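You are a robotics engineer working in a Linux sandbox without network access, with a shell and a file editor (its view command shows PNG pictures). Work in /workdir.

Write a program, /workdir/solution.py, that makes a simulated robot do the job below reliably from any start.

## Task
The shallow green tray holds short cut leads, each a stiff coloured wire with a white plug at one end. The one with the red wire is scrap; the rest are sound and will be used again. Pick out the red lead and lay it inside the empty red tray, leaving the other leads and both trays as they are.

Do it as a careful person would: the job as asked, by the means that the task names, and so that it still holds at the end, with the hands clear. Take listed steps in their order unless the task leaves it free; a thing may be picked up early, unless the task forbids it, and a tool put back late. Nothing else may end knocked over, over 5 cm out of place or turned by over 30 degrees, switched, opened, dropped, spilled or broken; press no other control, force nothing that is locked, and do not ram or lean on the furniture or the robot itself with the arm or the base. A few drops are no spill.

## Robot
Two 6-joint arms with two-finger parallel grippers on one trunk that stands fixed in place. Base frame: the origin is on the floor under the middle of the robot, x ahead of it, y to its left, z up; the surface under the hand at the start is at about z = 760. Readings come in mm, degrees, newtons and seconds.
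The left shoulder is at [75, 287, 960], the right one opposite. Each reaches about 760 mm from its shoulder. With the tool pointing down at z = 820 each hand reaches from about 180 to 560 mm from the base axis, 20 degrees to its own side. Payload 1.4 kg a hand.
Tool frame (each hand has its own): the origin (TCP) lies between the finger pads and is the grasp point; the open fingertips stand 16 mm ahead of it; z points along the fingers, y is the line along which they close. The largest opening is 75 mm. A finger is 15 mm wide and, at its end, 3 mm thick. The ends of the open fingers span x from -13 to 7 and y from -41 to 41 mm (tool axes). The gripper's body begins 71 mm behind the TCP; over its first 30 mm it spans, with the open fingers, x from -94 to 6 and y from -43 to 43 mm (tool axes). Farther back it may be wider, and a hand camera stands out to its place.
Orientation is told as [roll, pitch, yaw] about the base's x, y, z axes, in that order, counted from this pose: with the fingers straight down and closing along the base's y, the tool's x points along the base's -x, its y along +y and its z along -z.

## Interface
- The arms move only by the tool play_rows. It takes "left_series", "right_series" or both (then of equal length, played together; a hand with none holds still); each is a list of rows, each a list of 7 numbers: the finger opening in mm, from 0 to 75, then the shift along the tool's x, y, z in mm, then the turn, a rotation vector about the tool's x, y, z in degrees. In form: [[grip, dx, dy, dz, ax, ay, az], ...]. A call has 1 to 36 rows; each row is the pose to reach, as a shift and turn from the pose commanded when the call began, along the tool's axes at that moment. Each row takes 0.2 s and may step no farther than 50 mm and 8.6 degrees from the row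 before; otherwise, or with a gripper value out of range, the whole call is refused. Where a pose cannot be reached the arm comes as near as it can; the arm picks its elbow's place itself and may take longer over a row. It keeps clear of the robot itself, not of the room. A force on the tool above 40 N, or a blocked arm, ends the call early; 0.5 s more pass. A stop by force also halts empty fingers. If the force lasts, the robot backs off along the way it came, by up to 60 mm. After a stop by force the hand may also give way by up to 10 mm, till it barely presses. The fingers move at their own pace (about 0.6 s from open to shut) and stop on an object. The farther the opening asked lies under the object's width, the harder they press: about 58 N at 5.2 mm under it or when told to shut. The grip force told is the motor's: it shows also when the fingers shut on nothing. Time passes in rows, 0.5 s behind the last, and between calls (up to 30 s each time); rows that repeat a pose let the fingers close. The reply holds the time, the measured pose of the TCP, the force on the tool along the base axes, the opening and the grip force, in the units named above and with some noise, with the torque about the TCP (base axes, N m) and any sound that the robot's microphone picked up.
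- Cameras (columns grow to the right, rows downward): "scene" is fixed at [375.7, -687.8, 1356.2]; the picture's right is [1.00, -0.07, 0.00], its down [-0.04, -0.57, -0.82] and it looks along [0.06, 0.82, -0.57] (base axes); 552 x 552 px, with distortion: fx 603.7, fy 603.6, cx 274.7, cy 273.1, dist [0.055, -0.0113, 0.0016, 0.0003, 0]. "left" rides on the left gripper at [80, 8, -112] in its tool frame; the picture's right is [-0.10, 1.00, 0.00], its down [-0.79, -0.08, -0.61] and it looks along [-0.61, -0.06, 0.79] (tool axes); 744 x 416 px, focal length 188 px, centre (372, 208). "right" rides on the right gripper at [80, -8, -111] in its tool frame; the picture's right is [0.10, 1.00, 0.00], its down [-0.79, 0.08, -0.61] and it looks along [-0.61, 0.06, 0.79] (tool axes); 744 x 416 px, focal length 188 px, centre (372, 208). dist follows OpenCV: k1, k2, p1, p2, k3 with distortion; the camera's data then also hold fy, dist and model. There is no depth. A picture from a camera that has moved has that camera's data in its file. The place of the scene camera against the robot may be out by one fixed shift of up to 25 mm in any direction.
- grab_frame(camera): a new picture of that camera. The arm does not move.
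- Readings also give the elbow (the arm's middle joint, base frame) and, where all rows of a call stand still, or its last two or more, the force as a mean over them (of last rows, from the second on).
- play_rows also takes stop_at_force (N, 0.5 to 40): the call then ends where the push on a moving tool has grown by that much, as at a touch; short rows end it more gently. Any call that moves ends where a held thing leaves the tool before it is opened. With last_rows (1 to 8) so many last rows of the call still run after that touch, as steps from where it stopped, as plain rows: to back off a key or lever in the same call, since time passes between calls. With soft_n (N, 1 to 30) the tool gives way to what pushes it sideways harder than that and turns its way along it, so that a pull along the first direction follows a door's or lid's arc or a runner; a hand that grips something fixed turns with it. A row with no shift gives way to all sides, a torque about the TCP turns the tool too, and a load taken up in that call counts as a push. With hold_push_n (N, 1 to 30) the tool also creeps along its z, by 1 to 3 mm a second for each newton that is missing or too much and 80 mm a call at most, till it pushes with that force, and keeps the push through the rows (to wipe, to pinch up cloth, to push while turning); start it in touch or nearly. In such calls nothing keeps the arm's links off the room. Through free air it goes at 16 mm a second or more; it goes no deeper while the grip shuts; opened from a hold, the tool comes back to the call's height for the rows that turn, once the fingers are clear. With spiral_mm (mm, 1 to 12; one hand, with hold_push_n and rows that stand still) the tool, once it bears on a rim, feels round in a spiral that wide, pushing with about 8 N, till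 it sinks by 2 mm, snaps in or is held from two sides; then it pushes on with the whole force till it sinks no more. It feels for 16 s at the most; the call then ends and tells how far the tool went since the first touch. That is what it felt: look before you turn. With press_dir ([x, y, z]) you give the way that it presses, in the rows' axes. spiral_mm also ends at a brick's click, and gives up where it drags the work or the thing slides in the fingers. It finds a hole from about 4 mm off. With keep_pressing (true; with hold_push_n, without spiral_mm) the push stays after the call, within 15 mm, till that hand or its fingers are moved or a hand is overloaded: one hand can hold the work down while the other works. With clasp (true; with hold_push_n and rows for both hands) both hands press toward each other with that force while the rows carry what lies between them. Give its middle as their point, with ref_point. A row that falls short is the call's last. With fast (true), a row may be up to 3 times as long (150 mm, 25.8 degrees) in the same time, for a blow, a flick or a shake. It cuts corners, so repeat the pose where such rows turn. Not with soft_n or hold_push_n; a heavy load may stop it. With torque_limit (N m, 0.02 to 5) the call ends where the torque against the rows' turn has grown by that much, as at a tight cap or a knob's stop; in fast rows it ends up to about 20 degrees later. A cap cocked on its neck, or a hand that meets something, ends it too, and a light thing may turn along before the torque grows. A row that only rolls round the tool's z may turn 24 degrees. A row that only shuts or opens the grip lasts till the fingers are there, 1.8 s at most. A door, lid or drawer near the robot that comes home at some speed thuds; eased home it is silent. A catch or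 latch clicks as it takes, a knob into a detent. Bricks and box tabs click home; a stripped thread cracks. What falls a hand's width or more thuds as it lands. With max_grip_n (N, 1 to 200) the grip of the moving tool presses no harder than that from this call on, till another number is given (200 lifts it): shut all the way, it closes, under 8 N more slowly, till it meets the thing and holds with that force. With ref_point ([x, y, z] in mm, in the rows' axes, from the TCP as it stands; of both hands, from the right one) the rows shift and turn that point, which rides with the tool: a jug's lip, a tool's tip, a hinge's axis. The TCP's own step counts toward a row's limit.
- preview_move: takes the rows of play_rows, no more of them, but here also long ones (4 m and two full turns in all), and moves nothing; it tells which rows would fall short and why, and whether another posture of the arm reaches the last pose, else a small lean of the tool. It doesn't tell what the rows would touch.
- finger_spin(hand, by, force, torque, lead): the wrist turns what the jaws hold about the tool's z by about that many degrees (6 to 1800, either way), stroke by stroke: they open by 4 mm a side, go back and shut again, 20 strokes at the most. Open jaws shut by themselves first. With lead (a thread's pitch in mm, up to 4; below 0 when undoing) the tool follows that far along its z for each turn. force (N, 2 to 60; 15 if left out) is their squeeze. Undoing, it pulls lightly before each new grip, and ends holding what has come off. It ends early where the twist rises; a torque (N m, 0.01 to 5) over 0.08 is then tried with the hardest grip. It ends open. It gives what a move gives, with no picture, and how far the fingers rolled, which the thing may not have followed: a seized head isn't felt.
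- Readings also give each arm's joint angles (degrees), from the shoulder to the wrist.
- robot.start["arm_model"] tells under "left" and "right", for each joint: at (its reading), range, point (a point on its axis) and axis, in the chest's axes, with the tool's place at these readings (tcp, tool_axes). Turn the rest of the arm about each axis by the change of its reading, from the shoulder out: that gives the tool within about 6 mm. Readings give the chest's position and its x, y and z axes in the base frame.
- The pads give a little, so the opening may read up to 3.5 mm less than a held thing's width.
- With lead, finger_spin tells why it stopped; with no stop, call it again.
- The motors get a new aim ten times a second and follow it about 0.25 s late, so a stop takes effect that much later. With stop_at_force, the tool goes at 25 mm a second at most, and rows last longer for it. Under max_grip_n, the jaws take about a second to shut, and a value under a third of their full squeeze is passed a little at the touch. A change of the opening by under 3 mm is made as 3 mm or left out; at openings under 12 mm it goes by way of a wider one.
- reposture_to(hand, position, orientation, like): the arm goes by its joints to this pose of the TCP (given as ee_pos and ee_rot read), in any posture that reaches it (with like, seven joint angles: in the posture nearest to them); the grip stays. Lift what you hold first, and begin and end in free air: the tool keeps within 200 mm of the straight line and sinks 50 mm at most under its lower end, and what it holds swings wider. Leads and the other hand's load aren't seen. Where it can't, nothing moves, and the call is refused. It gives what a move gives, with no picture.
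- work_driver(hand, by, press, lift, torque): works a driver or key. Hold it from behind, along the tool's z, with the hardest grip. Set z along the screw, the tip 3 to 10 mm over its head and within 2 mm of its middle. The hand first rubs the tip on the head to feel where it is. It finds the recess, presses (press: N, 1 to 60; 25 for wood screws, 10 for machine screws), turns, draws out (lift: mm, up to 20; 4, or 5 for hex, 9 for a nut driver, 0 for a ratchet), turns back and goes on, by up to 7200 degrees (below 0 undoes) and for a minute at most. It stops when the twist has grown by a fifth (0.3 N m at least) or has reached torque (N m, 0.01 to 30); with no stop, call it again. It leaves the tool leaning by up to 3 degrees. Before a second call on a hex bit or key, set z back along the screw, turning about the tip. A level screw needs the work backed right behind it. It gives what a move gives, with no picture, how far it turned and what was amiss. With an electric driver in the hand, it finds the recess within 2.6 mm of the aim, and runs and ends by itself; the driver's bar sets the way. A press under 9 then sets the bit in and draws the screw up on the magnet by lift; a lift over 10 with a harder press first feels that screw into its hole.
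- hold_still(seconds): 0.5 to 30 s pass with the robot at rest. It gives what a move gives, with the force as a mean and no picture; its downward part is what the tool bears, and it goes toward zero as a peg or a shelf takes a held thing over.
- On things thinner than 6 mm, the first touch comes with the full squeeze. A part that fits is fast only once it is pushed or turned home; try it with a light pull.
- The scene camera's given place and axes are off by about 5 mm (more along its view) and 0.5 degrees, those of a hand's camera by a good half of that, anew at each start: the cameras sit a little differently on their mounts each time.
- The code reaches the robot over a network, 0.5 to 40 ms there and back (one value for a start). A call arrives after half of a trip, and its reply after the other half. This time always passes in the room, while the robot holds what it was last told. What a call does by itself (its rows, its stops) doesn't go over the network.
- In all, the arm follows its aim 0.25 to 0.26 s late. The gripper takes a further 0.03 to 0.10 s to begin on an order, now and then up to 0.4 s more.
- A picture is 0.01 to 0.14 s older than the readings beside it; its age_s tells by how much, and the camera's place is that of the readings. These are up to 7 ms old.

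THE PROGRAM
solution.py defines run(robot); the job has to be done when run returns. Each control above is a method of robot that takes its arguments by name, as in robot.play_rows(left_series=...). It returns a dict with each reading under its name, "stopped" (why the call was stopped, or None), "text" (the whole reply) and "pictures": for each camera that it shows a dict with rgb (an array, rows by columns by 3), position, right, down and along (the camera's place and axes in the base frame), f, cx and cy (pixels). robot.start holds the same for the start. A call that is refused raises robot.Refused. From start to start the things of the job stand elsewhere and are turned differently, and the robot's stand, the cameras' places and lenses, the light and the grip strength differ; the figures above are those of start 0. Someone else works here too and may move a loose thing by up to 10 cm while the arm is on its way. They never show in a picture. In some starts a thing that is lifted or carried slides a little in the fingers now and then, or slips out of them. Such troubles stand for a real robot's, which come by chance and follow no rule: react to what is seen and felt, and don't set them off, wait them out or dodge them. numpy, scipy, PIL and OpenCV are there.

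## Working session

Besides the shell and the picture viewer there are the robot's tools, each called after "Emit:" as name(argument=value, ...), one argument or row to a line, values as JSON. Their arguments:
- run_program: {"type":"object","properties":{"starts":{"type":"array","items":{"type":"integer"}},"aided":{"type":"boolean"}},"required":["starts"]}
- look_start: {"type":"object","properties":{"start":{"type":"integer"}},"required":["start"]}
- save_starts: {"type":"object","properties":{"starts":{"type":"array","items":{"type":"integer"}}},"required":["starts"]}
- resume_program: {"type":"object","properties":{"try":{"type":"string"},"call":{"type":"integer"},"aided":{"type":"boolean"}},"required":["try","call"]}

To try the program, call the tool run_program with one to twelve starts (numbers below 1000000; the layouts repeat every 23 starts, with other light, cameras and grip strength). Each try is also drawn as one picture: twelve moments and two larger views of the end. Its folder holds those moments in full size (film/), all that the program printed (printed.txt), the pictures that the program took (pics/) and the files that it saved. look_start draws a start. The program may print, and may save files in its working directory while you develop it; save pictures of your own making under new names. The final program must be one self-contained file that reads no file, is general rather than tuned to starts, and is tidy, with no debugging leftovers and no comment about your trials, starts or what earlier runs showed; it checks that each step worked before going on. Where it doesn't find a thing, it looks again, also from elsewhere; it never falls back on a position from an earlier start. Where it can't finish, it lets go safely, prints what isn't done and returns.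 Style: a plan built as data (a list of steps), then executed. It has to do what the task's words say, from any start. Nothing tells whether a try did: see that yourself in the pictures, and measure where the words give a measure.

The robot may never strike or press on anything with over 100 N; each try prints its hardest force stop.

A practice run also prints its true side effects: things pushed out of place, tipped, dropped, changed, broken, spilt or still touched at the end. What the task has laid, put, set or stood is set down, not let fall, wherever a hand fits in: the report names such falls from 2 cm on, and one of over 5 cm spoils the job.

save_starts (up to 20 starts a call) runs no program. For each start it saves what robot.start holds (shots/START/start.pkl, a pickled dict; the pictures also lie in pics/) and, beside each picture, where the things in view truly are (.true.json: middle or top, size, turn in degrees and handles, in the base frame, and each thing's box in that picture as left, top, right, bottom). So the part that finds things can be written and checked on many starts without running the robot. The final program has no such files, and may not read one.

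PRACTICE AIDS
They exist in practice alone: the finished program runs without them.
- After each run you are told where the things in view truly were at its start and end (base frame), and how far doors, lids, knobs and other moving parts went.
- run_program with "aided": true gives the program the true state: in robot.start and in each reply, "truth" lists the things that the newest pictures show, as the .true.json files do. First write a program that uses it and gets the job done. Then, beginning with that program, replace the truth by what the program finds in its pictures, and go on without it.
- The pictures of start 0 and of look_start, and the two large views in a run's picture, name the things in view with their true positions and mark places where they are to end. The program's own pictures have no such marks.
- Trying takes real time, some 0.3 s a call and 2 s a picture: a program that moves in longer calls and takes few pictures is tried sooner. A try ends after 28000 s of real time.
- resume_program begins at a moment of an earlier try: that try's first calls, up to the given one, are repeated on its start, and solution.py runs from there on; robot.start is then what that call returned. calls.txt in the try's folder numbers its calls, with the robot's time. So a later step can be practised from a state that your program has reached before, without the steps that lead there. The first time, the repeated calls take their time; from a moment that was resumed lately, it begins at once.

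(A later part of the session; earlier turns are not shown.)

View /workdir/dev/v.png

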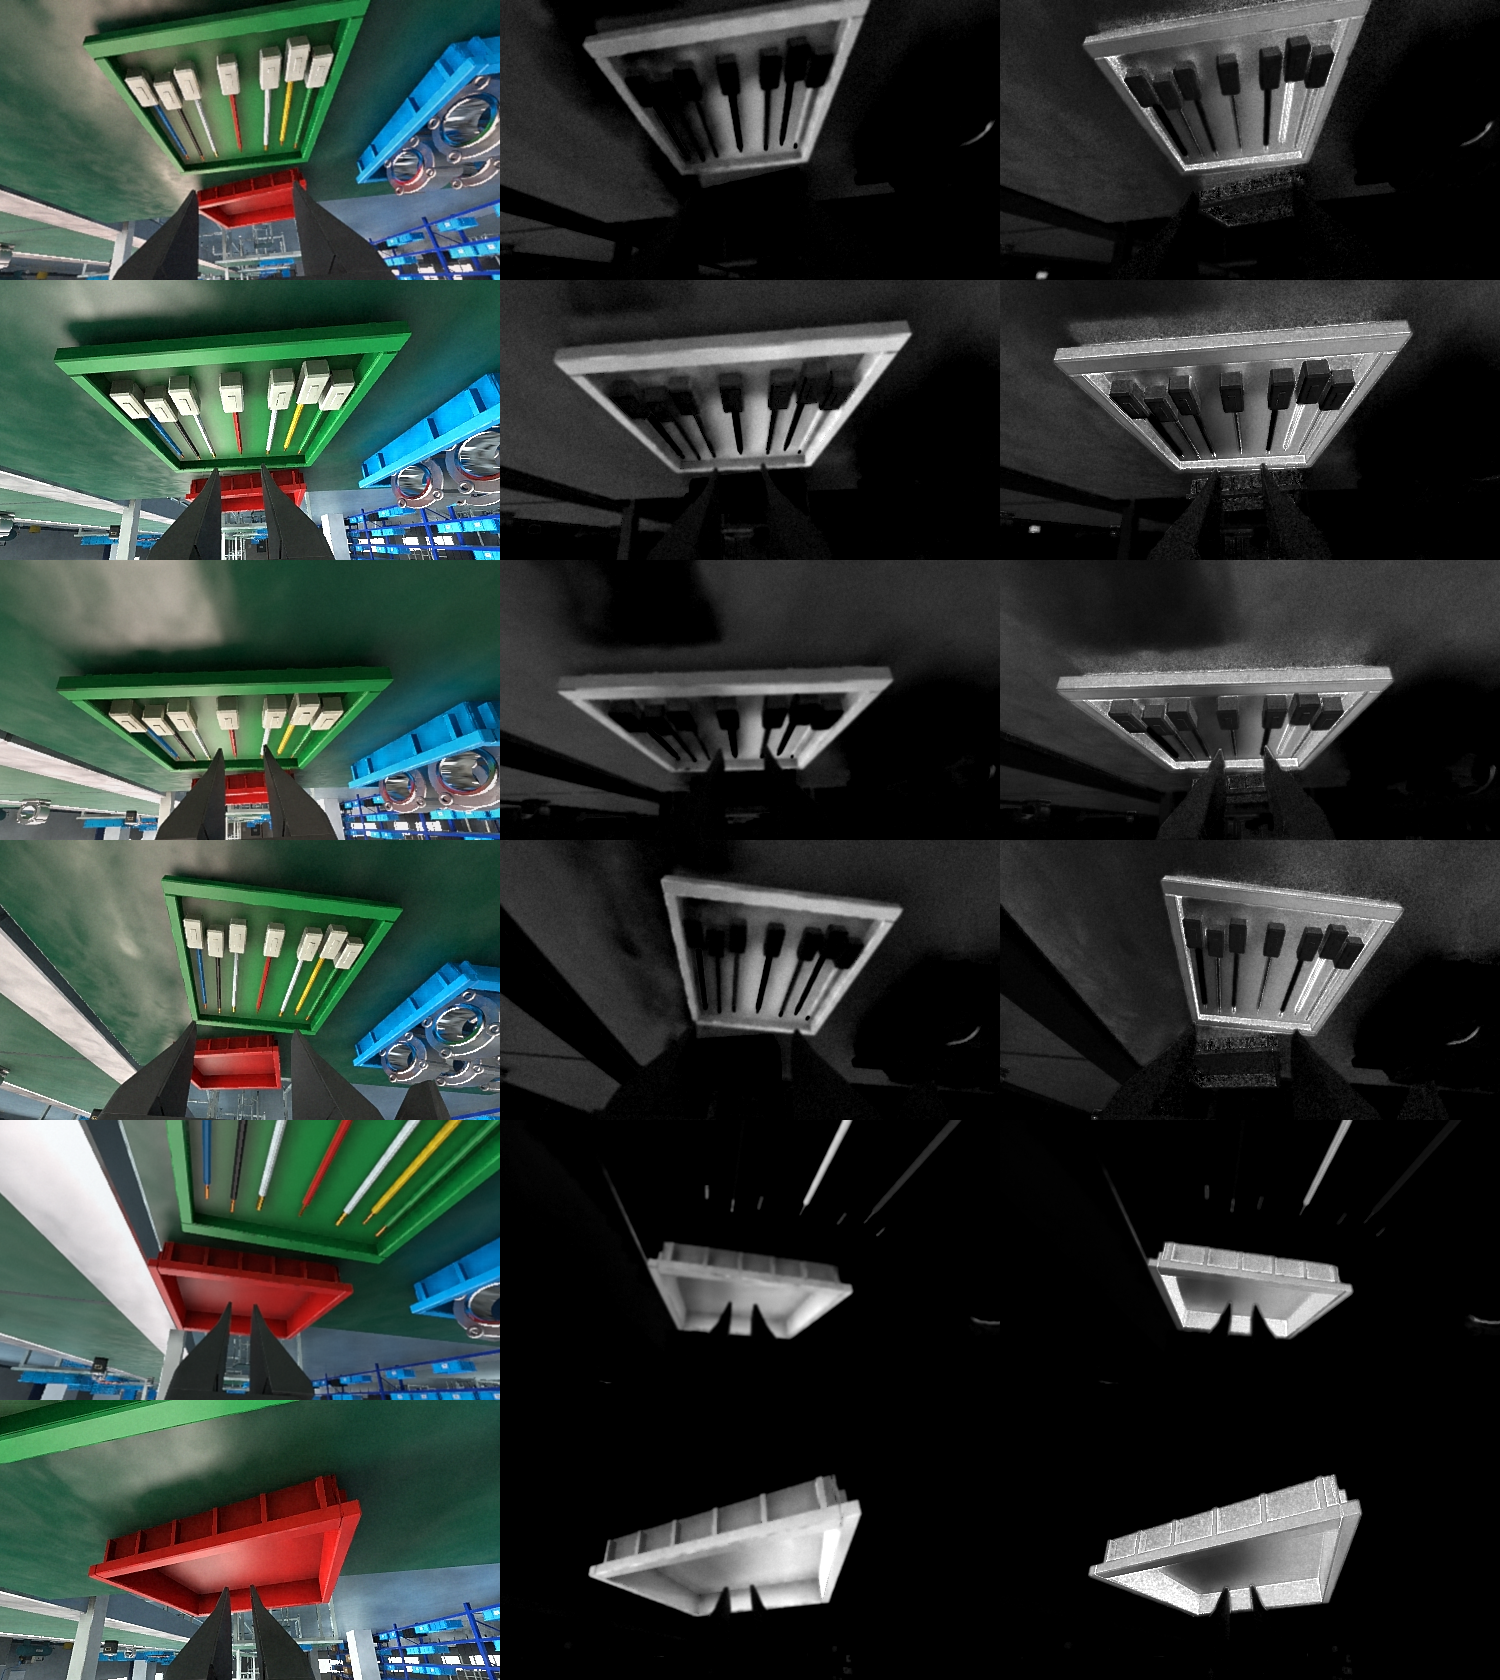

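```bash
cd /workdir; cat > dev/tips.py <<'EOF'
import pickle, numpy as np, cv2
from PIL import Image
from scipy.spatial.transform import Rotation as Rot
DOWN=np.diag([-1.,1,-1])
tiles=[]
for s in [0,1,2,4,7,9]:
  d=pickle.load(open(f'shots/{s}/start.pkl','rb'))
  for h in ['left','right']:
    P=d['pictures'][h]; p=np.array(d[h+'_ee_pos']); R=Rot.from_euler('xyz',d[h+'_ee_rot'],degrees=True).as_matrix()@DOWN
    C=np.array([P['right'],P['down'],P['along']])
    if s<3: print(h,(R.T@(P['position']-p)).round(2),(C@R).round(3).tolist())
    g=d[h+'_finger_gap']/2
    K=3; x0,y0=275,165
    im=cv2.resize(np.clip((P['rgb'][y0:y0+130,x0:x0+195]/255.)**.7*255,0,255).astype(np.uint8),None,fx=K,fy=K,interpolation=cv2.INTER_CUBIC)
    for sg in (1,-1):
        for q in [(7,g,16),(7,g+3,16),(-13,g,16),(7,g,0),(7,g,-30),(7,g,-58)]:
            c=C@(p+R@np.array([q[0],sg*q[1],q[2]])-P['position']); u=P['f']*c[:2]/c[2]+[P['cx'],P['cy']]
            cv2.circle(im,(int((u[0]-x0)*K),int((u[1]-y0)*K)),2,(255,255,0),-1)
    tiles.append(im)
Image.fromarray(np.vstack([np.hstack(tiles[i:i+3]) for i in range(0,12,3)])).save('dev/v.png')
EOF
python3 dev/tips.py
```

```text
left [  80.12    7.55 -112.41] [[-0.097, 0.995, -0.001], [-0.786, -0.077, -0.613], [-0.61, -0.059, 0.79]]
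right [  78.9    -9.28 -110.88] [[0.097, 0.995, -0.0], [-0.786, 0.077, -0.613], [-0.61, 0.06, 0.79]]
left [  80.23    7.94 -112.32] [[-0.099, 0.995, 0.001], [-0.787, -0.077, -0.612], [-0.609, -0.061, 0.791]]
right [  78.94   -9.4  -110.93] [[0.097, 0.995, 0.0], [-0.787, 0.077, -0.612], [-0.609, 0.06, 0.791]]
left [  80.52    7.59 -112.34] [[-0.098, 0.995, -0.001], [-0.788, -0.078, -0.611], [-0.608, -0.059, 0.792]]
right [  78.94   -9.86 -110.79] [[0.098, 0.995, -0.001], [-0.787, 0.077, -0.612], [-0.608, 0.061, 0.791]]
```

View /workdir/dev/v.png

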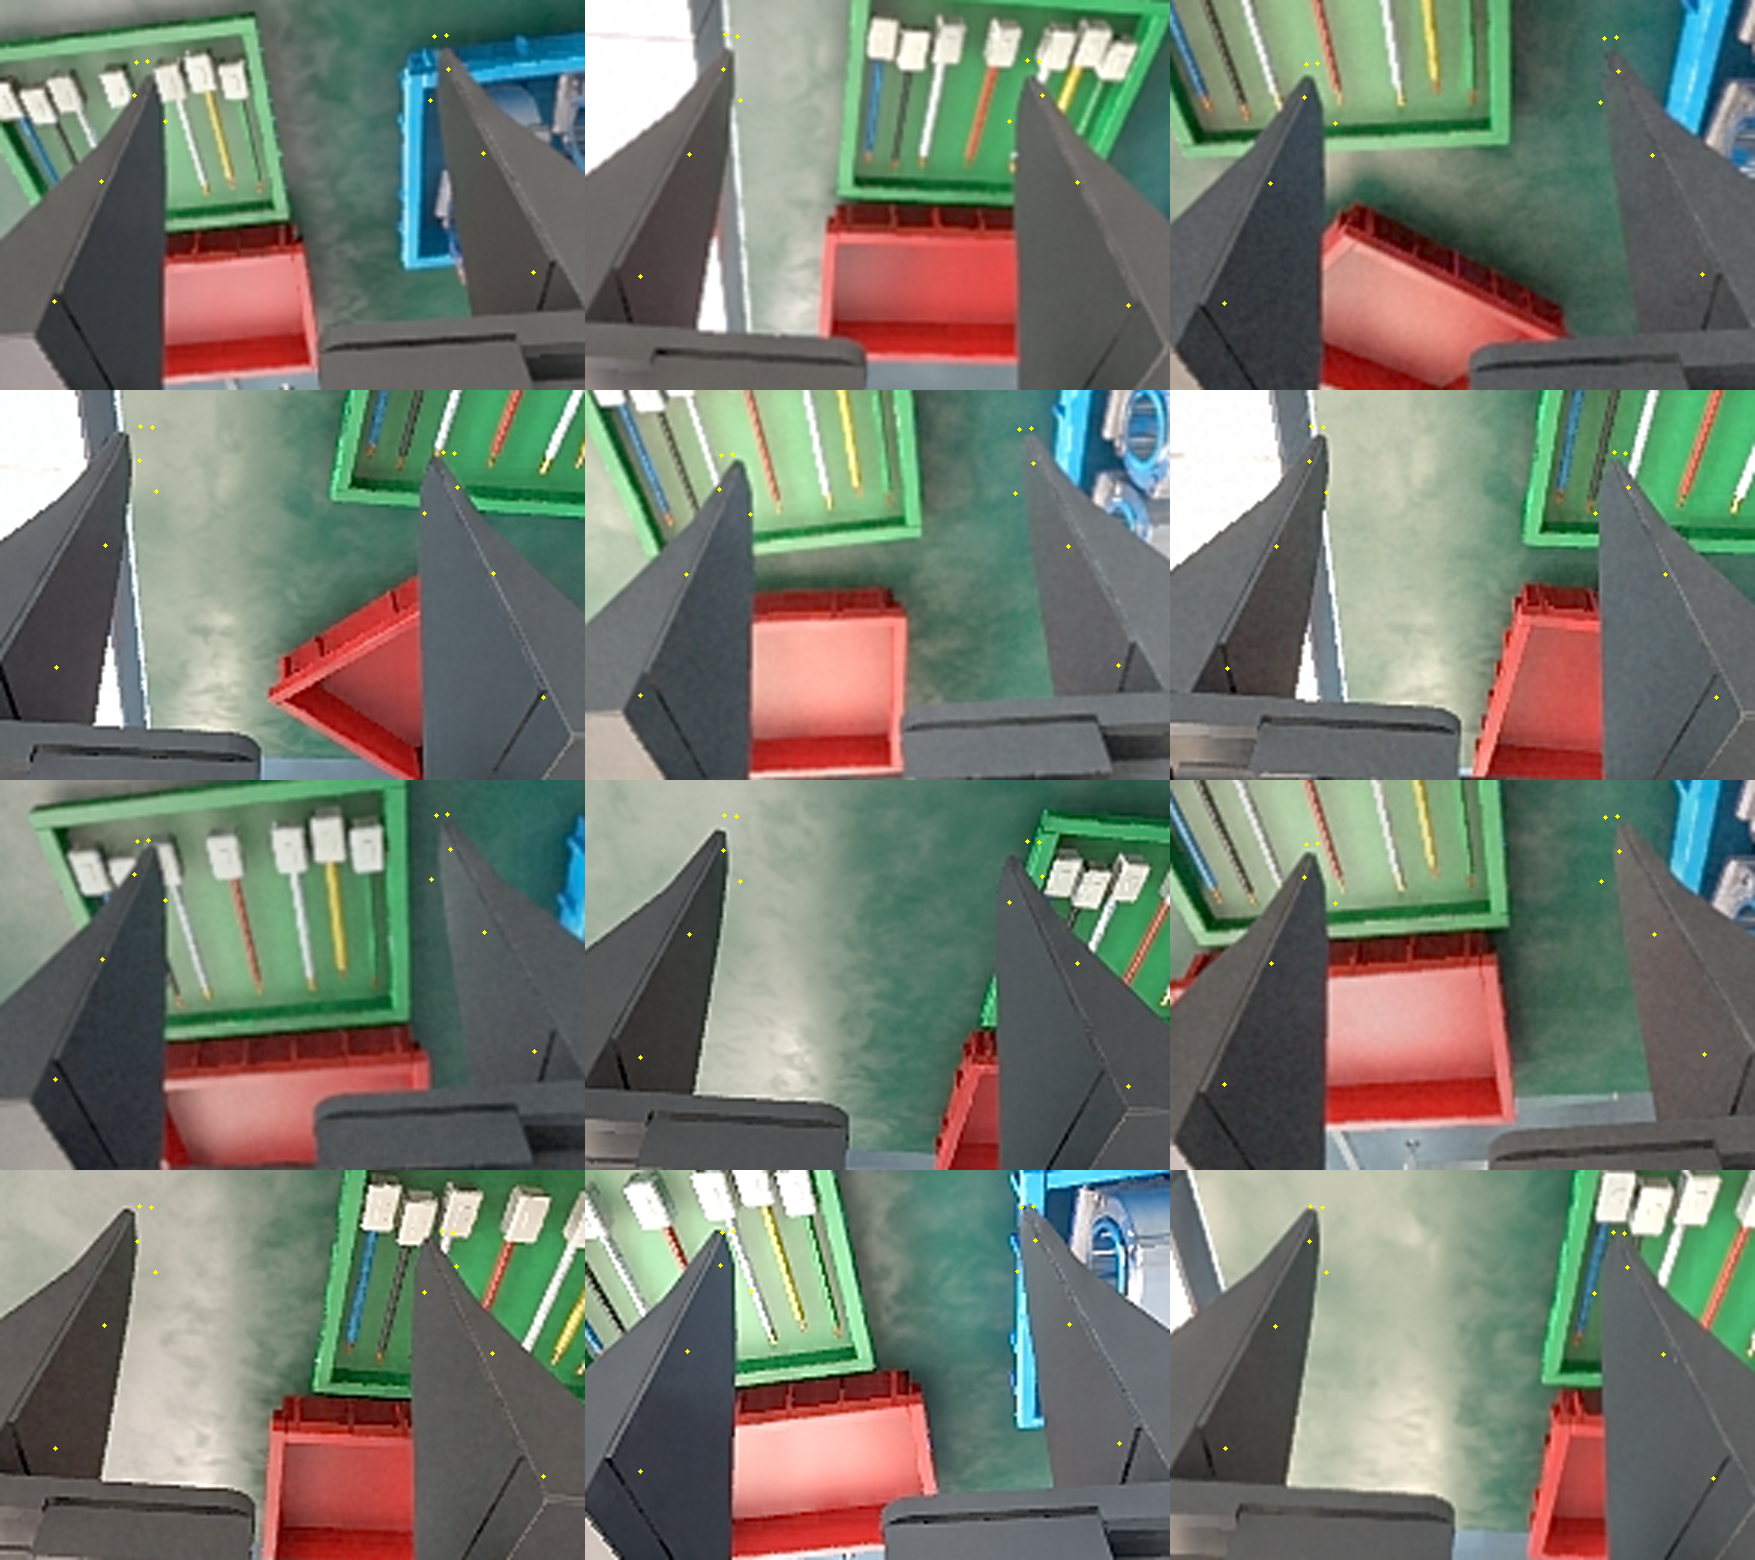

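```bash
cd /workdir; cat > dev/core.py <<'EOF'
import itertools, cv2, numpy as np
from scipy.ndimage import map_coordinates
from scipy.optimize import least_squares
from scipy.spatial.transform import Rotation
DOWN=np.diag([-1.,1,-1]); TABLE=760.
def turn(v): return cv2.Rodrigues(np.radians(np.asarray(v,float)))[0]
class View:
    def __init__(s,pic):
        s.K=np.array([[pic['f'],0,pic['cx']-.5],[0,pic.get('fy',pic['f']),pic['cy']-.5],[0,0,1]])
        rgb=pic['rgb']
        if pic.get('dist') is not None: rgb=cv2.undistort(rgb,s.K,np.asarray(pic['dist'],float))
        s.rgb=rgb.astype(np.float32); s.pos=np.array(pic['position'],float); s.axes=np.array([pic['right'],pic['down'],pic['along']],float)
    def project(s,P):
        c=(np.asarray(P)-s.pos)@s.axes.T@s.K.T; return c[...,:2]/c[...,2:]
    def on_plane(s,u,z):
        u=np.asarray(u,float); d=np.concatenate([u,np.ones(u.shape[:-1]+(1,))],-1)@np.linalg.inv(s.K).T@s.axes
        return s.pos+d*((z-s.pos[2])/d[...,2:])
    def moved(s,R,pivot,t):
        o=object.__new__(View); o.__dict__.update(s.__dict__); o.pos=pivot+R@(s.pos-pivot)+t; o.axes=s.axes@R.T; return o
    def excess(s,c):
        o=[i for i in range(3) if i!=c]; return s.rgb[...,c]-s.rgb[...,o].max(-1)
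EDGES=np.array([e for e in itertools.product((-1,0,1),repeat=3) if np.abs(e).sum()==2],float)
def outside(view,px,centre,half,R):
    eye=R.T@(view.pos-centre)
    e=EDGES[((EDGES*eye>half).sum(1)==1)]
    n=np.cross(e==0,e*half-eye); n*=np.sign(n@eye)[:,None]
    l=n@R.T@view.axes.T@np.linalg.inv(view.K); l/=np.hypot(l[:,0],l[:,1])[:,None]
    return (px@l[:,:2].T+l[:,2]).max(1)
def tray_out(view,px,x,y,yaw,dim):
    L,W,H,lip,inset=dim; R=turn([0,0,yaw])
    a=outside(view,px,np.array([x,y,TABLE+H-lip/2]),np.array([L/2,W/2,lip/2]),R)
    b=outside(view,px,np.array([x,y,TABLE+H/2]),np.array([L/2-inset,W/2-inset,H/2]),R)
    return np.minimum(a,b)
def outline(feature,mask,count=250):
    c=max(cv2.findContours(mask.astype(np.uint8),cv2.RETR_EXTERNAL,cv2.CHAIN_APPROX_NONE)[0],key=len)[:,0].astype(float)
    t=np.roll(c,-3,0)-np.roll(c,3,0); n=np.c_[-t[:,1],t[:,0]]/np.maximum(np.hypot(*t.T),1e-6)[:,None]
    h,w=mask.shape; k=(c[:,0]>3)&(c[:,0]<w-4)&(c[:,1]>3)&(c[:,1]<h-4)
    step=max(1,k.sum()//count); c,n=c[k][::step],n[k][::step]
    o=np.arange(-4,4.1,.5); P=c[:,None]+n[:,None]*o[:,None]
    v=map_coordinates(feature,[P[...,1],P[...,0]],order=1,mode='nearest')
    g=np.clip(-np.diff(v,axis=1),0,None); g=np.clip(g-.4*g.max(1,keepdims=True),0,None)+1e-9
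    return c+n*((g@(o[1:]-.25))/g.sum(1))[:,None]
def tray_blob(view,ch,z):
    f=view.excess(ch); g=cv2.GaussianBlur(f,(0,0),1.)
    h,w=f.shape; U=np.stack(np.meshgrid(np.arange(w),np.arange(h)),-1)
    P=view.on_plane(U,z); ok=((P-view.pos)@view.axes[2]>0)&(P[...,0]>120)&(P[...,0]<1050)&(abs(P[...,1])<550)
    top=np.percentile(g[ok],99.3)
    m=((g>(.58 if ch==1 else .35)*top)&ok).astype(np.uint8)
    if ch==0: m=cv2.morphologyEx(m,cv2.MORPH_OPEN,np.ones((5,5)))
    n,lab,st,_=cv2.connectedComponentsWithStats(m)
    return f,lab==1+np.argmax(st[1:,4]),top
def fit(view,px,dim,pivot,guess,sig=(6,4,4)):
    def cam(v): return view.moved(turn([v[4],v[5],0]),pivot,np.array([0,0,v[3]]))
    v=np.r_[guess,0,0,0]
    for sc in (12,4,1.):
        def res(v):
            d=tray_out(cam(v),px,*v[:3],dim)/sc
            return np.r_[np.sign(d)*np.sqrt(np.log1p(d*d)),v[3:]/np.array(sig)]
        r=least_squares(res,v,x_scale=[1,1,.5,1,.3,.3],max_nfev=25,ftol=1e-4); v=r.x
    d=tray_out(cam(v),px,*v[:3],dim)
    return v,d,cam(v)
def tool(r,h): return np.array(r[h+'_ee_pos']),Rotation.from_euler('xyz',r[h+'_ee_rot'],degrees=True).as_matrix()@DOWN
EOF
cat > dev/t1.py <<'EOF'
import pickle,sys,json; sys.path.insert(0,'dev')
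from core import *
np.set_printoptions(suppress=True,precision=1,linewidth=200)
data={0:[],1:[]}
for s in [1,3,5,6,8,10,16,17,19]:
    L=pickle.load(open(f'runs/004_start{s}/log.pkl','rb'))
    T=json.load(open(f'shots/{s}/pics/000_scene.true.json'))['things']
    g=[t for t in T if t['name']=='crimped lead tray'][0]; rd=[t for t in T if t['name']=='red reject tray'][0]
    for tag,cam,fr,r in L:
        if cam=='scene': continue
        V=View(fr['pictures'][cam]); p,R=tool(r,cam)
        ch=0 if 'red' in tag else 1
        f,m,top=tray_blob(V,ch,780); px=outline(f,m)
        guess=np.r_[g['centre'][:2],0] if ch else np.r_[rd['top'][:2],rd['yaw']]
        dim=(200,220,20,8,7) if ch else (240,200,45,8,6)
        v,d,c=fit(V,px,dim,p,guess)
        data[ch].append((c,px,v,p,V))
        if s in (1,3,8,10,17): print(s,tag,int(top),v-np.r_[guess,0,0,0],'inl %.2f med %.2f'%((abs(d)<1.5).mean(),np.median(abs(d))))
pickle.dump(data,open('dev/d1.pkl','wb'))
EOF
time python3 dev/t1.py
```

```text
1 h140 70 [ 3.5 -7.4 -2.4 -4.  -0.8 -1.1] inl 0.99 med 0.33
1 h80 67 [ 4.2 -6.8 -2.6 -3.7 -0.4 -1.1] inl 0.44 med 5.71
1 h45 67 [12.5  3.  -8.3 -5.4  5.8 -6.8] inl 0.31 med 7.06
1 up90 67 [ 18.3   6.2  -9.2  -5.5   7.4 -10.5] inl 0.27 med 8.44
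1 red0 123 [ 24.2 -32.6  -1.9 -12.6  -3.4  -2.6] inl 0.57 med 0.61
1 red1 154 [ 13.3 -15.5  -2.4  -6.7  -2.1  -1.7] inl 0.62 med 0.53
3 h140 59 [ 5.8 -2.   0.5  6.4  1.9 -2.3] inl 0.98 med 0.18
3 h80 59 [ 9.  -5.3 -2.4  6.8  2.  -5.6] inl 0.20 med 7.24
3 h45 53 [ 2.3 -4.2  0.3  6.5  1.2 -2.3] inl 0.42 med 6.85
3 up90 55 [ 17.1  -2.8  -5.    6.9   4.4 -10. ] inl 0.24 med 7.83
3 red0 124 [16.6 -1.6 -0.4 -0.2  1.2 -4.7] inl 0.37 med 3.04
3 red1 133 [ 9.8 -3.5  0.2  5.8  0.5 -3. ] inl 0.40 med 3.88
8 h140 82 [ 19.4 -14.7   0.2  -7.8  -4.   -1.3] inl 0.50 med 1.36
8 h80 84 [14.8  2.8 -7.3 -6.   4.9 -4.7] inl 0.32 med 7.17
8 h45 71 [16.6 -1.4 -6.5 -7.3  2.5 -4.8] inl 0.31 med 7.09
8 up90 85 [18.5  2.  -8.5 -7.   5.3 -6.2] inl 0.28 med 8.43
8 red0 133 [ 2.  -7.3 -1.6 -8.4 -1.6  1.7] inl 0.55 med 0.52
8 red1 156 [ 1.4 -4.4 -1.5 -7.9 -1.3  2.3] inl 0.55 med 0.73
10 h140 70 [32.8 -7.1 -9.4 -0.3 -0.3 -9.5] inl 0.23 med 8.40
10 h80 76 [10.1 -9.9 -1.6 -3.  -4.5 -2.9] inl 0.34 med 5.31
10 h45 69 [ 56.7  57.3 -22.6   3.   10.9  -8.9] inl 0.27 med 7.53
10 up90 78 [11.9 -7.5 -1.8 -3.9 -3.5 -2.6] inl 0.32 med 5.08
10 red0 156 [  4.3 -18.2  -3.7  -2.2  -1.6   0. ] inl 0.59 med 0.68
10 red1 169 [ 1.3 -5.  -4.3 -3.7 -1.4  0.5] inl 0.54 med 0.80
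17 h140 66 [30.  -2.4 -5.8 -5.4  4.3 -6.6] inl 0.17 med 9.76
17 h80 66 [13.1  8.6 -4.8 -7.4  7.8 -3.5] inl 0.31 med 7.82
17 h45 60 [40.5 28.7  2.3 21.4  0.2  1. ] inl 0.35 med 8.51
17 up90 63 [19.6  8.6 -7.2 -9.6  9.4 -7.4] inl 0.27 med 8.71
17 red0 143 [ 3.5  2.9  0.7 -9.6  1.4  2.6] inl 0.52 med 0.87
17 red1 179 [ 3.8  2.5  0.8 -8.9  1.8  3.5] inl 0.37 med 5.99
real	0m4.891s
user	0m3.645s
sys	0m1.128s
```

```bash
cd /workdir; cat > dev/t2.py <<'EOF'
import pickle,sys,json; sys.path.insert(0,'dev')
from core import *
from PIL import Image
np.set_printoptions(suppress=True,precision=1,linewidth=200)
# colour statistics on rim and on the table next to it
for s in range(0,40,2):
    d=pickle.load(open(f'shots/{s}/start.pkl','rb'))
    out=[]
    for c in ['scene','left']:
        V=View(d['pictures'][c]); f=V.excess(1); g=cv2.GaussianBlur(f,(0,0),1.5)
        h,w=f.shape; U=np.stack(np.meshgrid(np.arange(w),np.arange(h)),-1)
        P=V.on_plane(U,770); ok=((P-V.pos)@V.axes[2]>0)&(P[...,0]>200)&(P[...,0]<750)&(abs(P[...,1])<350)
        hs=cv2.cvtColor(cv2.GaussianBlur(V.rgb,(0,0),1.5),cv2.COLOR_RGB2HSV)
        top=np.percentile(g[ok],99.5); a=ok&(g>.8*top); b=ok&(g>.25*top)&(g<.5*top)
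        out.append(f'{c} top {top:.0f} pct {np.percentile(g[ok],[50,75,85,90,95])} tray {np.median(V.rgb[a],0)} h{np.median(hs[a][:,0]):.0f} table {np.median(V.rgb[b],0)} h{np.median(hs[b][:,0]):.0f}')
    print(s,' | '.join(out))
tiles=[]
for s,tg in [(8,'h80'),(3,'h45'),(17,'h140'),(3,'red1')]:
    for tag,cam,fr,r in pickle.load(open(f'runs/004_start{s}/log.pkl','rb')):
        if tag==tg and cam!='scene':
            V=View(fr['pictures'][cam]); ch=0 if 'red' in tag else 1
            f,m,top=tray_blob(V,ch,780); px=outline(f,m)
            im=cv2.resize(V.rgb[:240,150:590].astype(np.uint8),None,fx=2,fy=2,interpolation=cv2.INTER_CUBIC)
            for u in px: cv2.circle(im,(int((u[0]-150+.5)*2),int((u[1]+.5)*2)),1,(255,0,255) if ch else (255,255,0),-1)
            tiles.append(im)
Image.fromarray(np.vstack([np.hstack(tiles[:2]),np.hstack(tiles[2:])])).save('dev/v.png')
EOF
python3 dev/t2.py
```

```text
0 scene top 80 pct [ 7.5 16.4 19.3 23.4 52.1] tray [ 32. 143.  68.] h141 table [25. 77. 48.] h147 | left top 53 pct [10.7 17.2 18.1 18.6 24.5] tray [106. 172. 116.] h128 table [39. 77. 60.] h152
2 scene top 62 pct [ 2.9 11.4 14.2 15.5 29.1] tray [ 61. 138.  75.] h129 table [32. 72. 54.] h140 | left top 78 pct [ 9.3 17.4 22.6 28.8 50.8] tray [115. 208. 128.] h126 table [113. 144. 112.] h121
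4 scene top 90 pct [17.9 21.3 23.6 54.1 73.1] tray [ 44. 173.  89.] h141 table [37. 98. 68.] h148 | left top 56 pct [12.8 15.7 18.5 19.6 32. ] tray [ 61. 143.  84.] h133 table [54. 92. 74.] h150
6 scene top 59 pct [ 7.9 16.1 18.7 20.  37.8] tray [113. 183. 126.] h131 table [ 66. 112.  93.] h156 | left top 59 pct [12.8 16.  18.5 19.5 27.7] tray [ 86. 169. 102.] h128 table [ 66. 101.  82.] h149
8 scene top 74 pct [12.7 21.1 24.5 27.7 48.7] tray [ 98. 177. 103.] h123 table [ 85. 113.  85.] h125 | left top 79 pct [15.4 23.7 26.6 28.4 41.6] tray [ 90. 194. 110.] h132 table [ 73. 122.  95.] h147
10 scene top 82 pct [ 4.8 21.  24.2 26.4 50.6] tray [ 81. 177.  94.] h126 table [49. 89. 65.] h142 | left top 59 pct [ 4.  20.8 24.1 25.5 28.3] tray [109. 174. 112.] h121 table [66. 99. 76.] h137
12 scene top 69 pct [ 2.8 12.4 16.3 17.8 44.7] tray [ 47. 138.  70.] h133 table [40. 74. 53.] h139 | left top 64 pct [15.3 18.1 20.9 21.9 28.1] tray [100.  186.  115.5] h128 table [ 60. 103.  83.] h153
14 scene top 69 pct [ 7.9 16.7 19.4 21.2 36.4] tray [ 68. 149.  80.] h128 table [33. 73. 54.] h150 | left top 57 pct [12.6 16.2 17.8 18.8 21.3] tray [ 97. 168. 105.] h126 table [43. 75. 59.] h148
16 scene top 62 pct [10.1 18.6 20.1 20.7 27.4] tray [103.5 176.  107. ] h123 table [39. 83. 63.] h153 | left top 75 pct [10.2 19.7 25.3 26.9 44.4] tray [100. 184. 105.] h123 table [ 79. 112.  85.] h131
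18 scene top 66 pct [-0.2 12.5 16.6 18.6 39.8] tray [ 79. 159.  93.] h130 table [32. 72. 53.] h152 | left top 57 pct [11.2 17.9 18.8 19.3 22.7] tray [126. 198. 136.] h128 table [43. 86. 68.] h154
20 scene top 71 pct [ 7.1 15.3 17.3 18.9 39.9] tray [ 55. 146.  76.] h133 table [37. 78. 58.] h143 | left top 64 pct [13.6 19.8 22.8 24.6 40.9] tray [135. 214. 147.] h128 table [ 78. 120.  97.] h148
22 scene top 61 pct [12.8 16.4 17.3 20.  42.5] tray [ 24. 104.  46.] h137 table [27. 62. 45.] h151 | left top 66 pct [15.  18.2 22.  23.8 35.2] tray [ 89. 170. 100.] h127 table [ 67. 101.  78.] h141
24 scene top 52 pct [-6.3  9.3 11.8 12.8 24.2] tray [ 58. 119.  65.] h124 table [35. 59. 45.] h134 | left top 57 pct [-1.3 14.6 17.9 19.8 36.4] tray [ 99. 165. 107.] h124 table [ 74. 102.  82.] h142
26 scene top 92 pct [ 4.7 20.9 25.4 46.3 71.5] tray [ 44. 160.  73.] h135 table [36. 85. 59.] h148 | left top 66 pct [12.1 17.6 19.7 21.2 23.5] tray [105. 187. 114.] h127 table [53. 90. 70.] h148
28 scene top 65 pct [ 7.8 17.5 19.  19.8 29.9] tray [ 41. 124.  60.] h133 table [42. 75. 56.] h142 | left top 69 pct [ 9.4 18.4 23.5 33.2 52.8] tray [106. 184. 116.] h127 table [ 78. 113.  88.] h142
30 scene top 61 pct [10.  14.1 16.7 18.2 31.6] tray [ 87. 162. 100.] h131 table [33. 72. 55.] h155 | left top 60 pct [13.3 17.9 20.3 22.  36.5] tray [103. 186. 123.] h135 table [ 52. 100.  81.] h156
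32 scene top 73 pct [ 8.5 18.7 21.8 23.6 40.1] tray [ 88. 174. 100.] h128 table [ 65. 103.  79.] h143 | left top 70 pct [11.2 21.9 24.8 27.6 31.8] tray [ 92. 191. 112.] h127 table [ 72. 111.  88.] h143
34 scene top 85 pct [15.3 21.8 23.4 24.9 57.7] tray [ 51. 163.  80.] h135 table [58. 98. 74.] h144 | left top 60 pct [15.6 18.1 19.4 20.2 26.9] tray [111. 182. 120.] h128 table [57. 98. 79.] h152
36 scene top 75 pct [12.  19.4 22.1 23.6 42. ] tray [ 64. 156.  80.] h129 table [35. 79. 57.] h149 | left top 63 pct [17.6 21.  23.4 24.4 36.6] tray [ 89. 161.  98.] h127 table [44. 81. 59.] h145
38 scene top 68 pct [14.9 19.5 21.3 24.1 48.3] tray [ 64. 146.  79.] h130 table [50. 84. 62.] h141 | left top 70 pct [23.1 26.9 31.9 33.2 36.4] tray [132. 219. 145.] h128 table [ 80. 130. 102.] h146
```

View /workdir/dev/v.png

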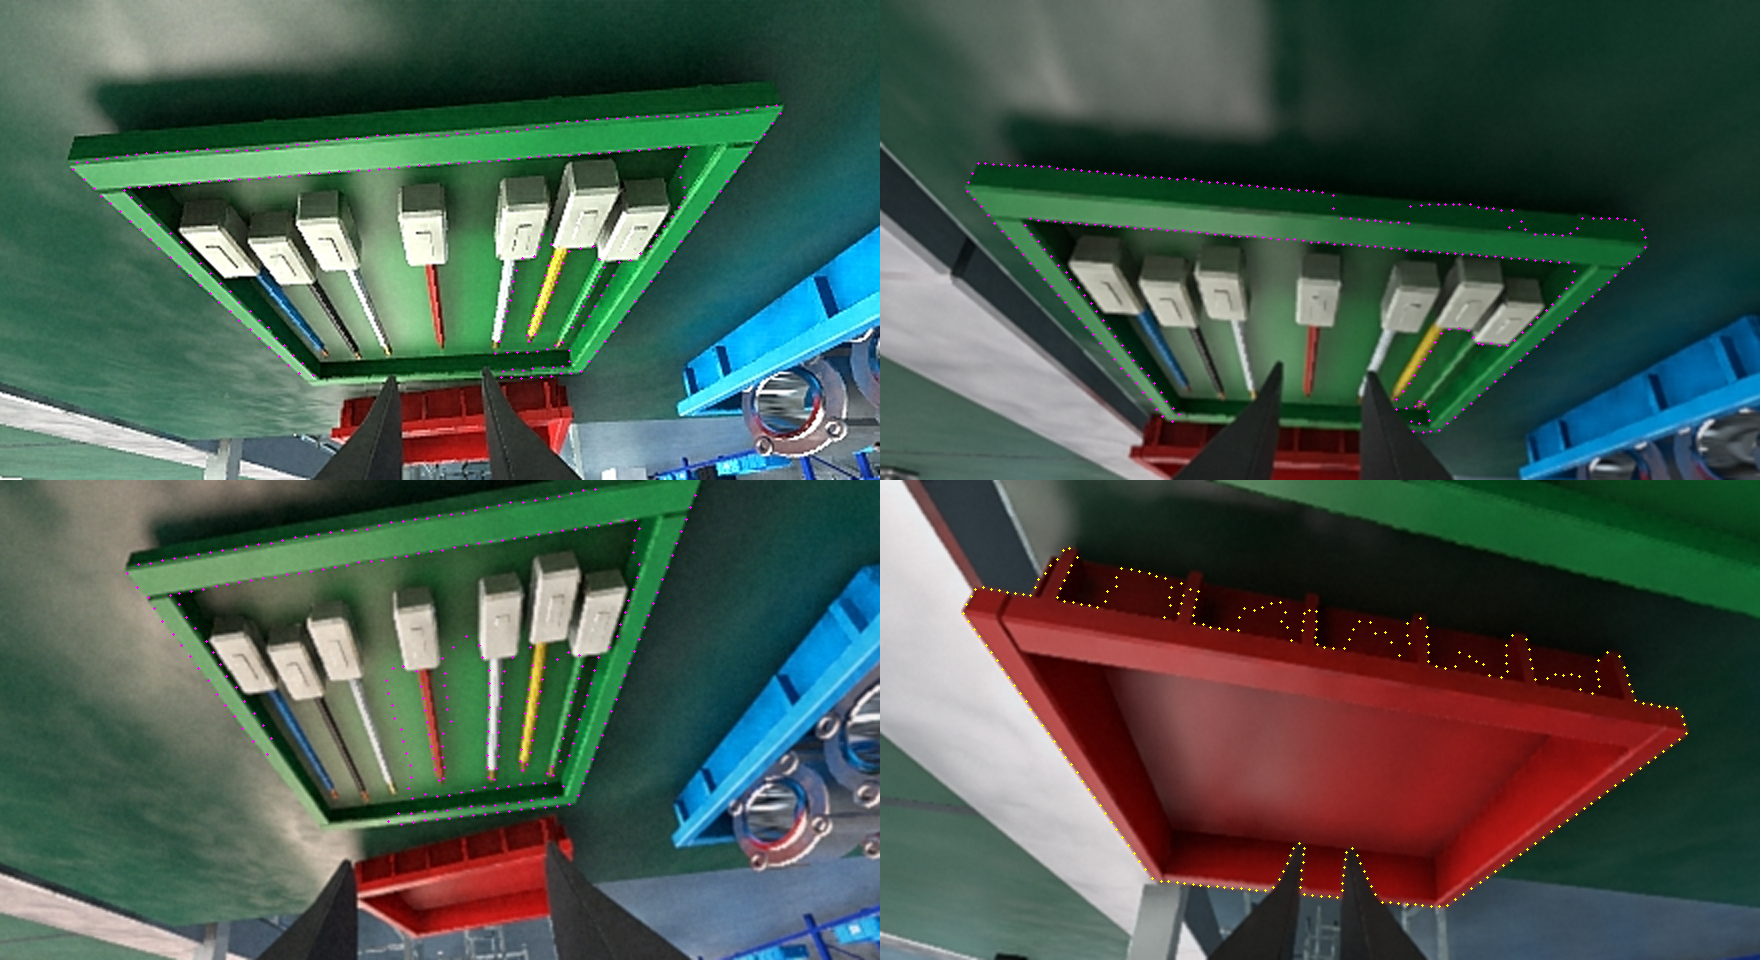

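```bash
cd /workdir; cat >> dev/core.py <<'EOF'

def sample(img,px):
    return cv2.remap(img,px[...,0].astype(np.float32),px[...,1].astype(np.float32),cv2.INTER_LINEAR,borderMode=cv2.BORDER_REPLICATE)
def along(segments,count):
    """segments (n,3,3): start, end, outward step -> (3,n*count,3): points, points ahead, points outward"""
    S=np.asarray(segments,float); k=((np.arange(count)+.5)/count)[:,None]
    d=(S[:,1]-S[:,0])[:,None]; P=S[:,None,0]+k*d
    return np.stack([P,P+.001*d,P+.05*S[:,None,2]]).reshape(3,-1,3)
def project(view,P):
    c=(P-view.pos)@view.axes.T@view.K.T; return c[...,:2]/np.maximum(c[...,2:],1e-3)
def snap(model,feature,contrast,guess,spread,scales,weight=1.,centre=None):
    """model(v) -> pixels (3,m,2)."""
    rng=np.random.default_rng(0); v=np.array(guess,float); spread=np.asarray(spread,float)
    centre=v.copy() if centre is None else centre
    h,w=feature.shape[-2:]
    for s in scales:
        p,ahead,out=model(v)
        t=ahead-p; n=np.c_[-t[:,1],t[:,0]]/(np.hypot(*t.T)[:,None]+1e-12); n*=np.sign(((out-p)*n).sum(1))[:,None]
        seen=(p>2).all(1)&(p<[w-3,h-3]).all(1)
        if seen.sum()<12: return v,0.,0.
        J=np.stack([((model(v+.01*e)[0]-p)*n).sum(1)/.01 for e in np.diag(spread)],1)[seen]
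        wt=(np.ones(len(p))*weight)[seen]; wt/=wt.sum()
        off=np.arange(-72,73)*s/8
        prof=sample(cv2.GaussianBlur(feature,(0,0),.5*s),p[seen,None]+n[seen,None]*off[:,None])
        C=prof[:,:-16]-prof[:,16:]; C=C/(np.abs(C)+contrast)*wt[:,None]; C=np.maximum(C,-.2*wt[:,None]); C[:,[0,-1]]=0
        A=np.linalg.cholesky(np.linalg.inv(J.T@J/len(J)/s**2+np.eye(len(v))))
        x=np.zeros(len(v)); base=(v-centre)/spread; rows=np.arange(len(J))
        for r in (1.5,1,.7,.45,.3,.2,.12,.07):
            X=x+r*rng.standard_normal((300,len(v)))@A.T; X[0]=x
            sc=C[rows,np.clip(np.rint(X@J.T*8/s)+64,0,128).astype(int)].sum(1)-.004*((X+base)**2).sum(1)
            x=X[np.argsort(sc)[-8:]].mean(0)
        v=v+x*spread
    return v,sc.max(),seen.mean()
def rim_edges(dim,eye):
    L,W,H,lip,inset,rim=dim; E=[]; wt=[]
    for o,half,ln in (((1,0),L/2,W/2),((-1,0),L/2,W/2),((0,1),W/2,L/2),((0,-1),W/2,L/2)):
        o=np.r_[o,0.]; t=np.array([-o[1],o[0],0]); up=np.array([0,0,1.])
        def add(i,z,out,w):
            m=o*(half-i)+up*z; E.append([m-t*(ln-i),m+t*(ln-i),out]); wt.append(w)
        add(0,H,o,1); add(rim,H,-o,.5)
        gap=eye@o-half
        if gap>10: add(0,H-lip,-up,.7)
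        if gap>10 and inset*(eye[2]-H)<.8*gap*(H-lip): add(inset,0,-up,.5)
    return along(E,24),np.repeat(wt,24)
def fit_tray(view,ch,dim,pivot,guess,spread,scales=(12,8,5,3,2,1.2,1.2),centre=None):
    F=view.rgb[...,ch]+2*view.excess(ch)
    def cam(v): return view.moved(turn([v[4],v[5],0]),pivot,np.array([0,0,v[3]]))
    P,wt=rim_edges(dim,turn([0,0,-guess[2]])@(view.pos-[guess[0],guess[1],TABLE]))
    v,sc,seen=snap(lambda v:project(cam(v),P@turn([0,0,v[2]]).T+[v[0],v[1],TABLE]),F,60,guess,spread,scales,wt,centre)
    return v,sc,seen,cam(v),P@turn([0,0,v[2]]).T+[v[0],v[1],TABLE]
GREEN=(200,220,20,8,8,12); RED=(240,200,45,8,8,12)
EOF
cat > dev/t3.py <<'EOF'
import pickle,sys,json,time; sys.path.insert(0,'dev')
from core import *
from PIL import Image
np.set_printoptions(suppress=True,precision=1,linewidth=200)
tiles=[]
for s in [1,3,5,6,8,10,16,17,19]:
    L=pickle.load(open(f'runs/004_start{s}/log.pkl','rb'))
    T=json.load(open(f'shots/{s}/pics/000_scene.true.json'))['things']
    g=[t for t in T if t['name']=='crimped lead tray'][0]; rd=[t for t in T if t['name']=='red reject tray'][0]
    for tag,cam,fr,r in L:
        if cam=='scene': continue
        V=View(fr['pictures'][cam]); p,R=tool(r,cam)
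        ch=0 if 'red' in tag else 1
        guess=np.r_[g['centre'][:2],0,0,0,0] if ch else np.r_[rd['top'][:2],rd['yaw'],0,0,0]
        t=time.time()
        v,sc,seen,c,P=fit_tray(V,ch,GREEN if ch else RED,p,guess,[20,20,5,6,3,3])
        print(s,tag,v-guess,'%.2f %.2f %.2fs'%(sc,seen,time.time()-t))
        if (s,tag) in [(8,'h80'),(3,'h45'),(17,'red1'),(3,'red1')]:
            im=cv2.resize(V.rgb[:240,150:590].astype(np.uint8),None,fx=2,fy=2,interpolation=cv2.INTER_CUBIC)
            for u in project(c,P[0]): cv2.circle(im,(int((u[0]-150+.5)*2),int((u[1]+.5)*2)),1,(255,0,255) if ch else (255,255,0),-1)
            tiles.append(im)
Image.fromarray(np.vstack([np.hstack(tiles[:2]),np.hstack(tiles[2:])])).save('dev/v.png')
EOF
python3 dev/t3.py
```

```text
1 h140 [-2.2 -6.7 -2.3 -4.4 -0.7 -0.4] 0.59 1.00 0.05s
1 h80 [-3.4 -6.6 -2.4 -4.2 -0.3 -0.4] 0.55 1.00 0.05s
1 h45 [-3.8 -7.7 -2.4 -4.2 -0.4 -0.4] 0.52 1.00 0.04s
1 up90 [-3.2 -7.3 -2.4 -4.7 -0.3 -0.4] 0.57 1.00 0.04s
1 red0 [-2.5 -7.8 -2.1 -2.6 -0.7  0.3] 0.51 1.00 0.04s
1 red1 [-0.8 -3.5 -2.2 -3.5 -0.6  0.6] 0.49 1.00 0.04s
3 h140 [ 0.6 -5.6  0.5  6.   0.9 -2. ] 0.57 0.89 0.04s
3 h80 [ 0.7 -4.5  0.5  6.2  1.2 -2.3] 0.54 1.00 0.04s
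3 h45 [ 0.4 -4.3  0.4  6.1  1.3 -2.3] 0.49 1.00 0.05s
3 up90 [ 0.7 -5.2  0.6  5.8  1.1 -2.2] 0.53 1.00 0.04s
3 red0 [ 2.1 -3.1  0.3  7.   0.8 -2.6] 0.45 1.00 0.04s
3 red1 [ 2.  -4.4  0.5  5.9  0.5 -2.4] 0.45 1.00 0.05s
5 h140 [-4.1 15.6 -4.1 -9.3 -6.5  0.9] 0.54 1.00 0.04s
5 h80 [-5.3 16.3 -4.1 -9.4 -6.6  0.7] 0.52 1.00 0.04s
5 h45 [-5.4 16.2 -4.1 -9.3 -6.7  0.7] 0.50 1.00 0.04s
5 up90 [-4.  14.7 -4.3 -9.2 -6.6  1.1] 0.54 1.00 0.04s
5 red0 [ 8.8 -0.9 -3.6 -7.2 -5.5  2.8] 0.48 1.00 0.04s
5 red1 [ 17.7   5.9  -3.7 -10.5  -5.5   4.3] 0.51 1.00 0.04s
6 h140 [-1.6 -1.4  1.5 -1.3  2.  -0.6] 0.63 1.00 0.04s
6 h80 [-1.9 -1.8  1.5 -1.   2.  -0.6] 0.61 1.00 0.04s
6 h45 [-1.9 -1.8  1.5 -1.   2.  -0.6] 0.61 1.00 0.04s
6 up90 [-1.8 -1.4  1.5 -2.   2.  -0.5] 0.63 1.00 0.04s
6 red0 [ 1.2  5.4  1.3 -1.1  1.8 -0.7] 0.57 1.00 0.05s
6 red1 [ 1.2  1.9  1.8 -1.4  1.9 -0.3] 0.55 1.00 0.04s
8 h140 [-4.7 -7.  -1.2 -7.4 -1.1  2.4] 0.65 0.81 0.04s
8 h80 [-4.6 -8.3 -1.5 -7.6 -1.2  2.2] 0.61 1.00 0.04s
8 h45 [-4.4 -8.5 -1.5 -7.2 -1.1  2.2] 0.52 1.00 0.04s
8 up90 [-4.3 -8.1 -1.5 -8.  -1.1  2.2] 0.62 1.00 0.04s
8 red0 [-2.5 -7.3 -1.5 -5.2 -1.5  2.5] 0.53 1.00 0.04s
8 red1 [-2.6 -5.7 -2.  -7.2 -1.4  2.6] 0.51 1.00 0.05s
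10 h140 [-3.1 -3.2 -3.5 -2.4 -1.5  0.2] 0.59 0.88 0.04s
10 h80 [-3.8 -4.4 -3.6 -2.  -1.7  0.2] 0.59 1.00 0.04s
10 h45 [-3.4 -4.4 -3.8 -2.4 -1.4  0.1] 0.50 1.00 0.04s
10 up90 [-3.4 -4.4 -3.5 -3.  -1.7  0.2] 0.60 1.00 0.04s
10 red0 [-10.1 -15.   -2.5   4.6  -1.8   2.2] 0.45 1.00 0.05s
10 red1 [-1.6 -4.8 -4.1 -0.3 -1.2  1.4] 0.54 1.00 0.05s
16 h140 [-5.1  2.7 -2.3 -5.  -3.   0.4] 0.54 1.00 0.04s
16 h80 [-5.8  3.4 -2.2 -5.1 -3.   0.4] 0.50 1.00 0.04s
16 h45 [-5.8  3.7 -2.3 -5.1 -2.9  0.3] 0.50 1.00 0.04s
16 up90 [-5.3  2.8 -2.3 -5.8 -3.   0.2] 0.55 1.00 0.04s
16 red0 [-1.4 -8.2 -3.1 -2.6 -3.   1.2] 0.44 1.00 0.04s
16 red1 [-0.6 -1.9 -2.9 -7.7 -2.8  2.8] 0.50 1.00 0.05s
17 h140 [-3.3 -3.9  0.7 -9.   1.2  3. ] 0.57 0.95 0.04s
17 h80 [-3.3 -3.6  0.7 -8.9  1.3  3. ] 0.55 1.00 0.04s
17 h45 [-3.3 -3.8  0.4 -8.7  1.6  2.9] 0.49 1.00 0.04s
17 up90 [-3.1 -4.3  0.7 -9.5  1.2  3. ] 0.54 1.00 0.04s
17 red0 [-1.4  0.4  1.  -7.8  0.7  3.4] 0.47 1.00 0.04s
17 red1 [ 3.8 -9.8  1.4 -7.2  0.1  3.4] 0.48 1.00 0.04s
19 h140 [ 1.   0.4  0.3 -3.  -0.4  1.7] 0.63 1.00 0.04s
19 h80 [ 0.6  0.7  0.3 -2.7 -0.5  1.7] 0.58 1.00 0.04s
19 h45 [ 0.6  1.   0.2 -2.9 -0.4  1.6] 0.58 1.00 0.04s
19 up90 [ 1.5 -0.6  0.2 -3.3 -0.5  1.8] 0.60 1.00 0.04s
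19 red0 [ 5.  -4.   0.2 -2.6  0.1  1.3] 0.48 1.00 0.05s
19 red1 [ 2.9  0.1  0.3 -2.5  0.4  2.4] 0.51 1.00 0.04s
```

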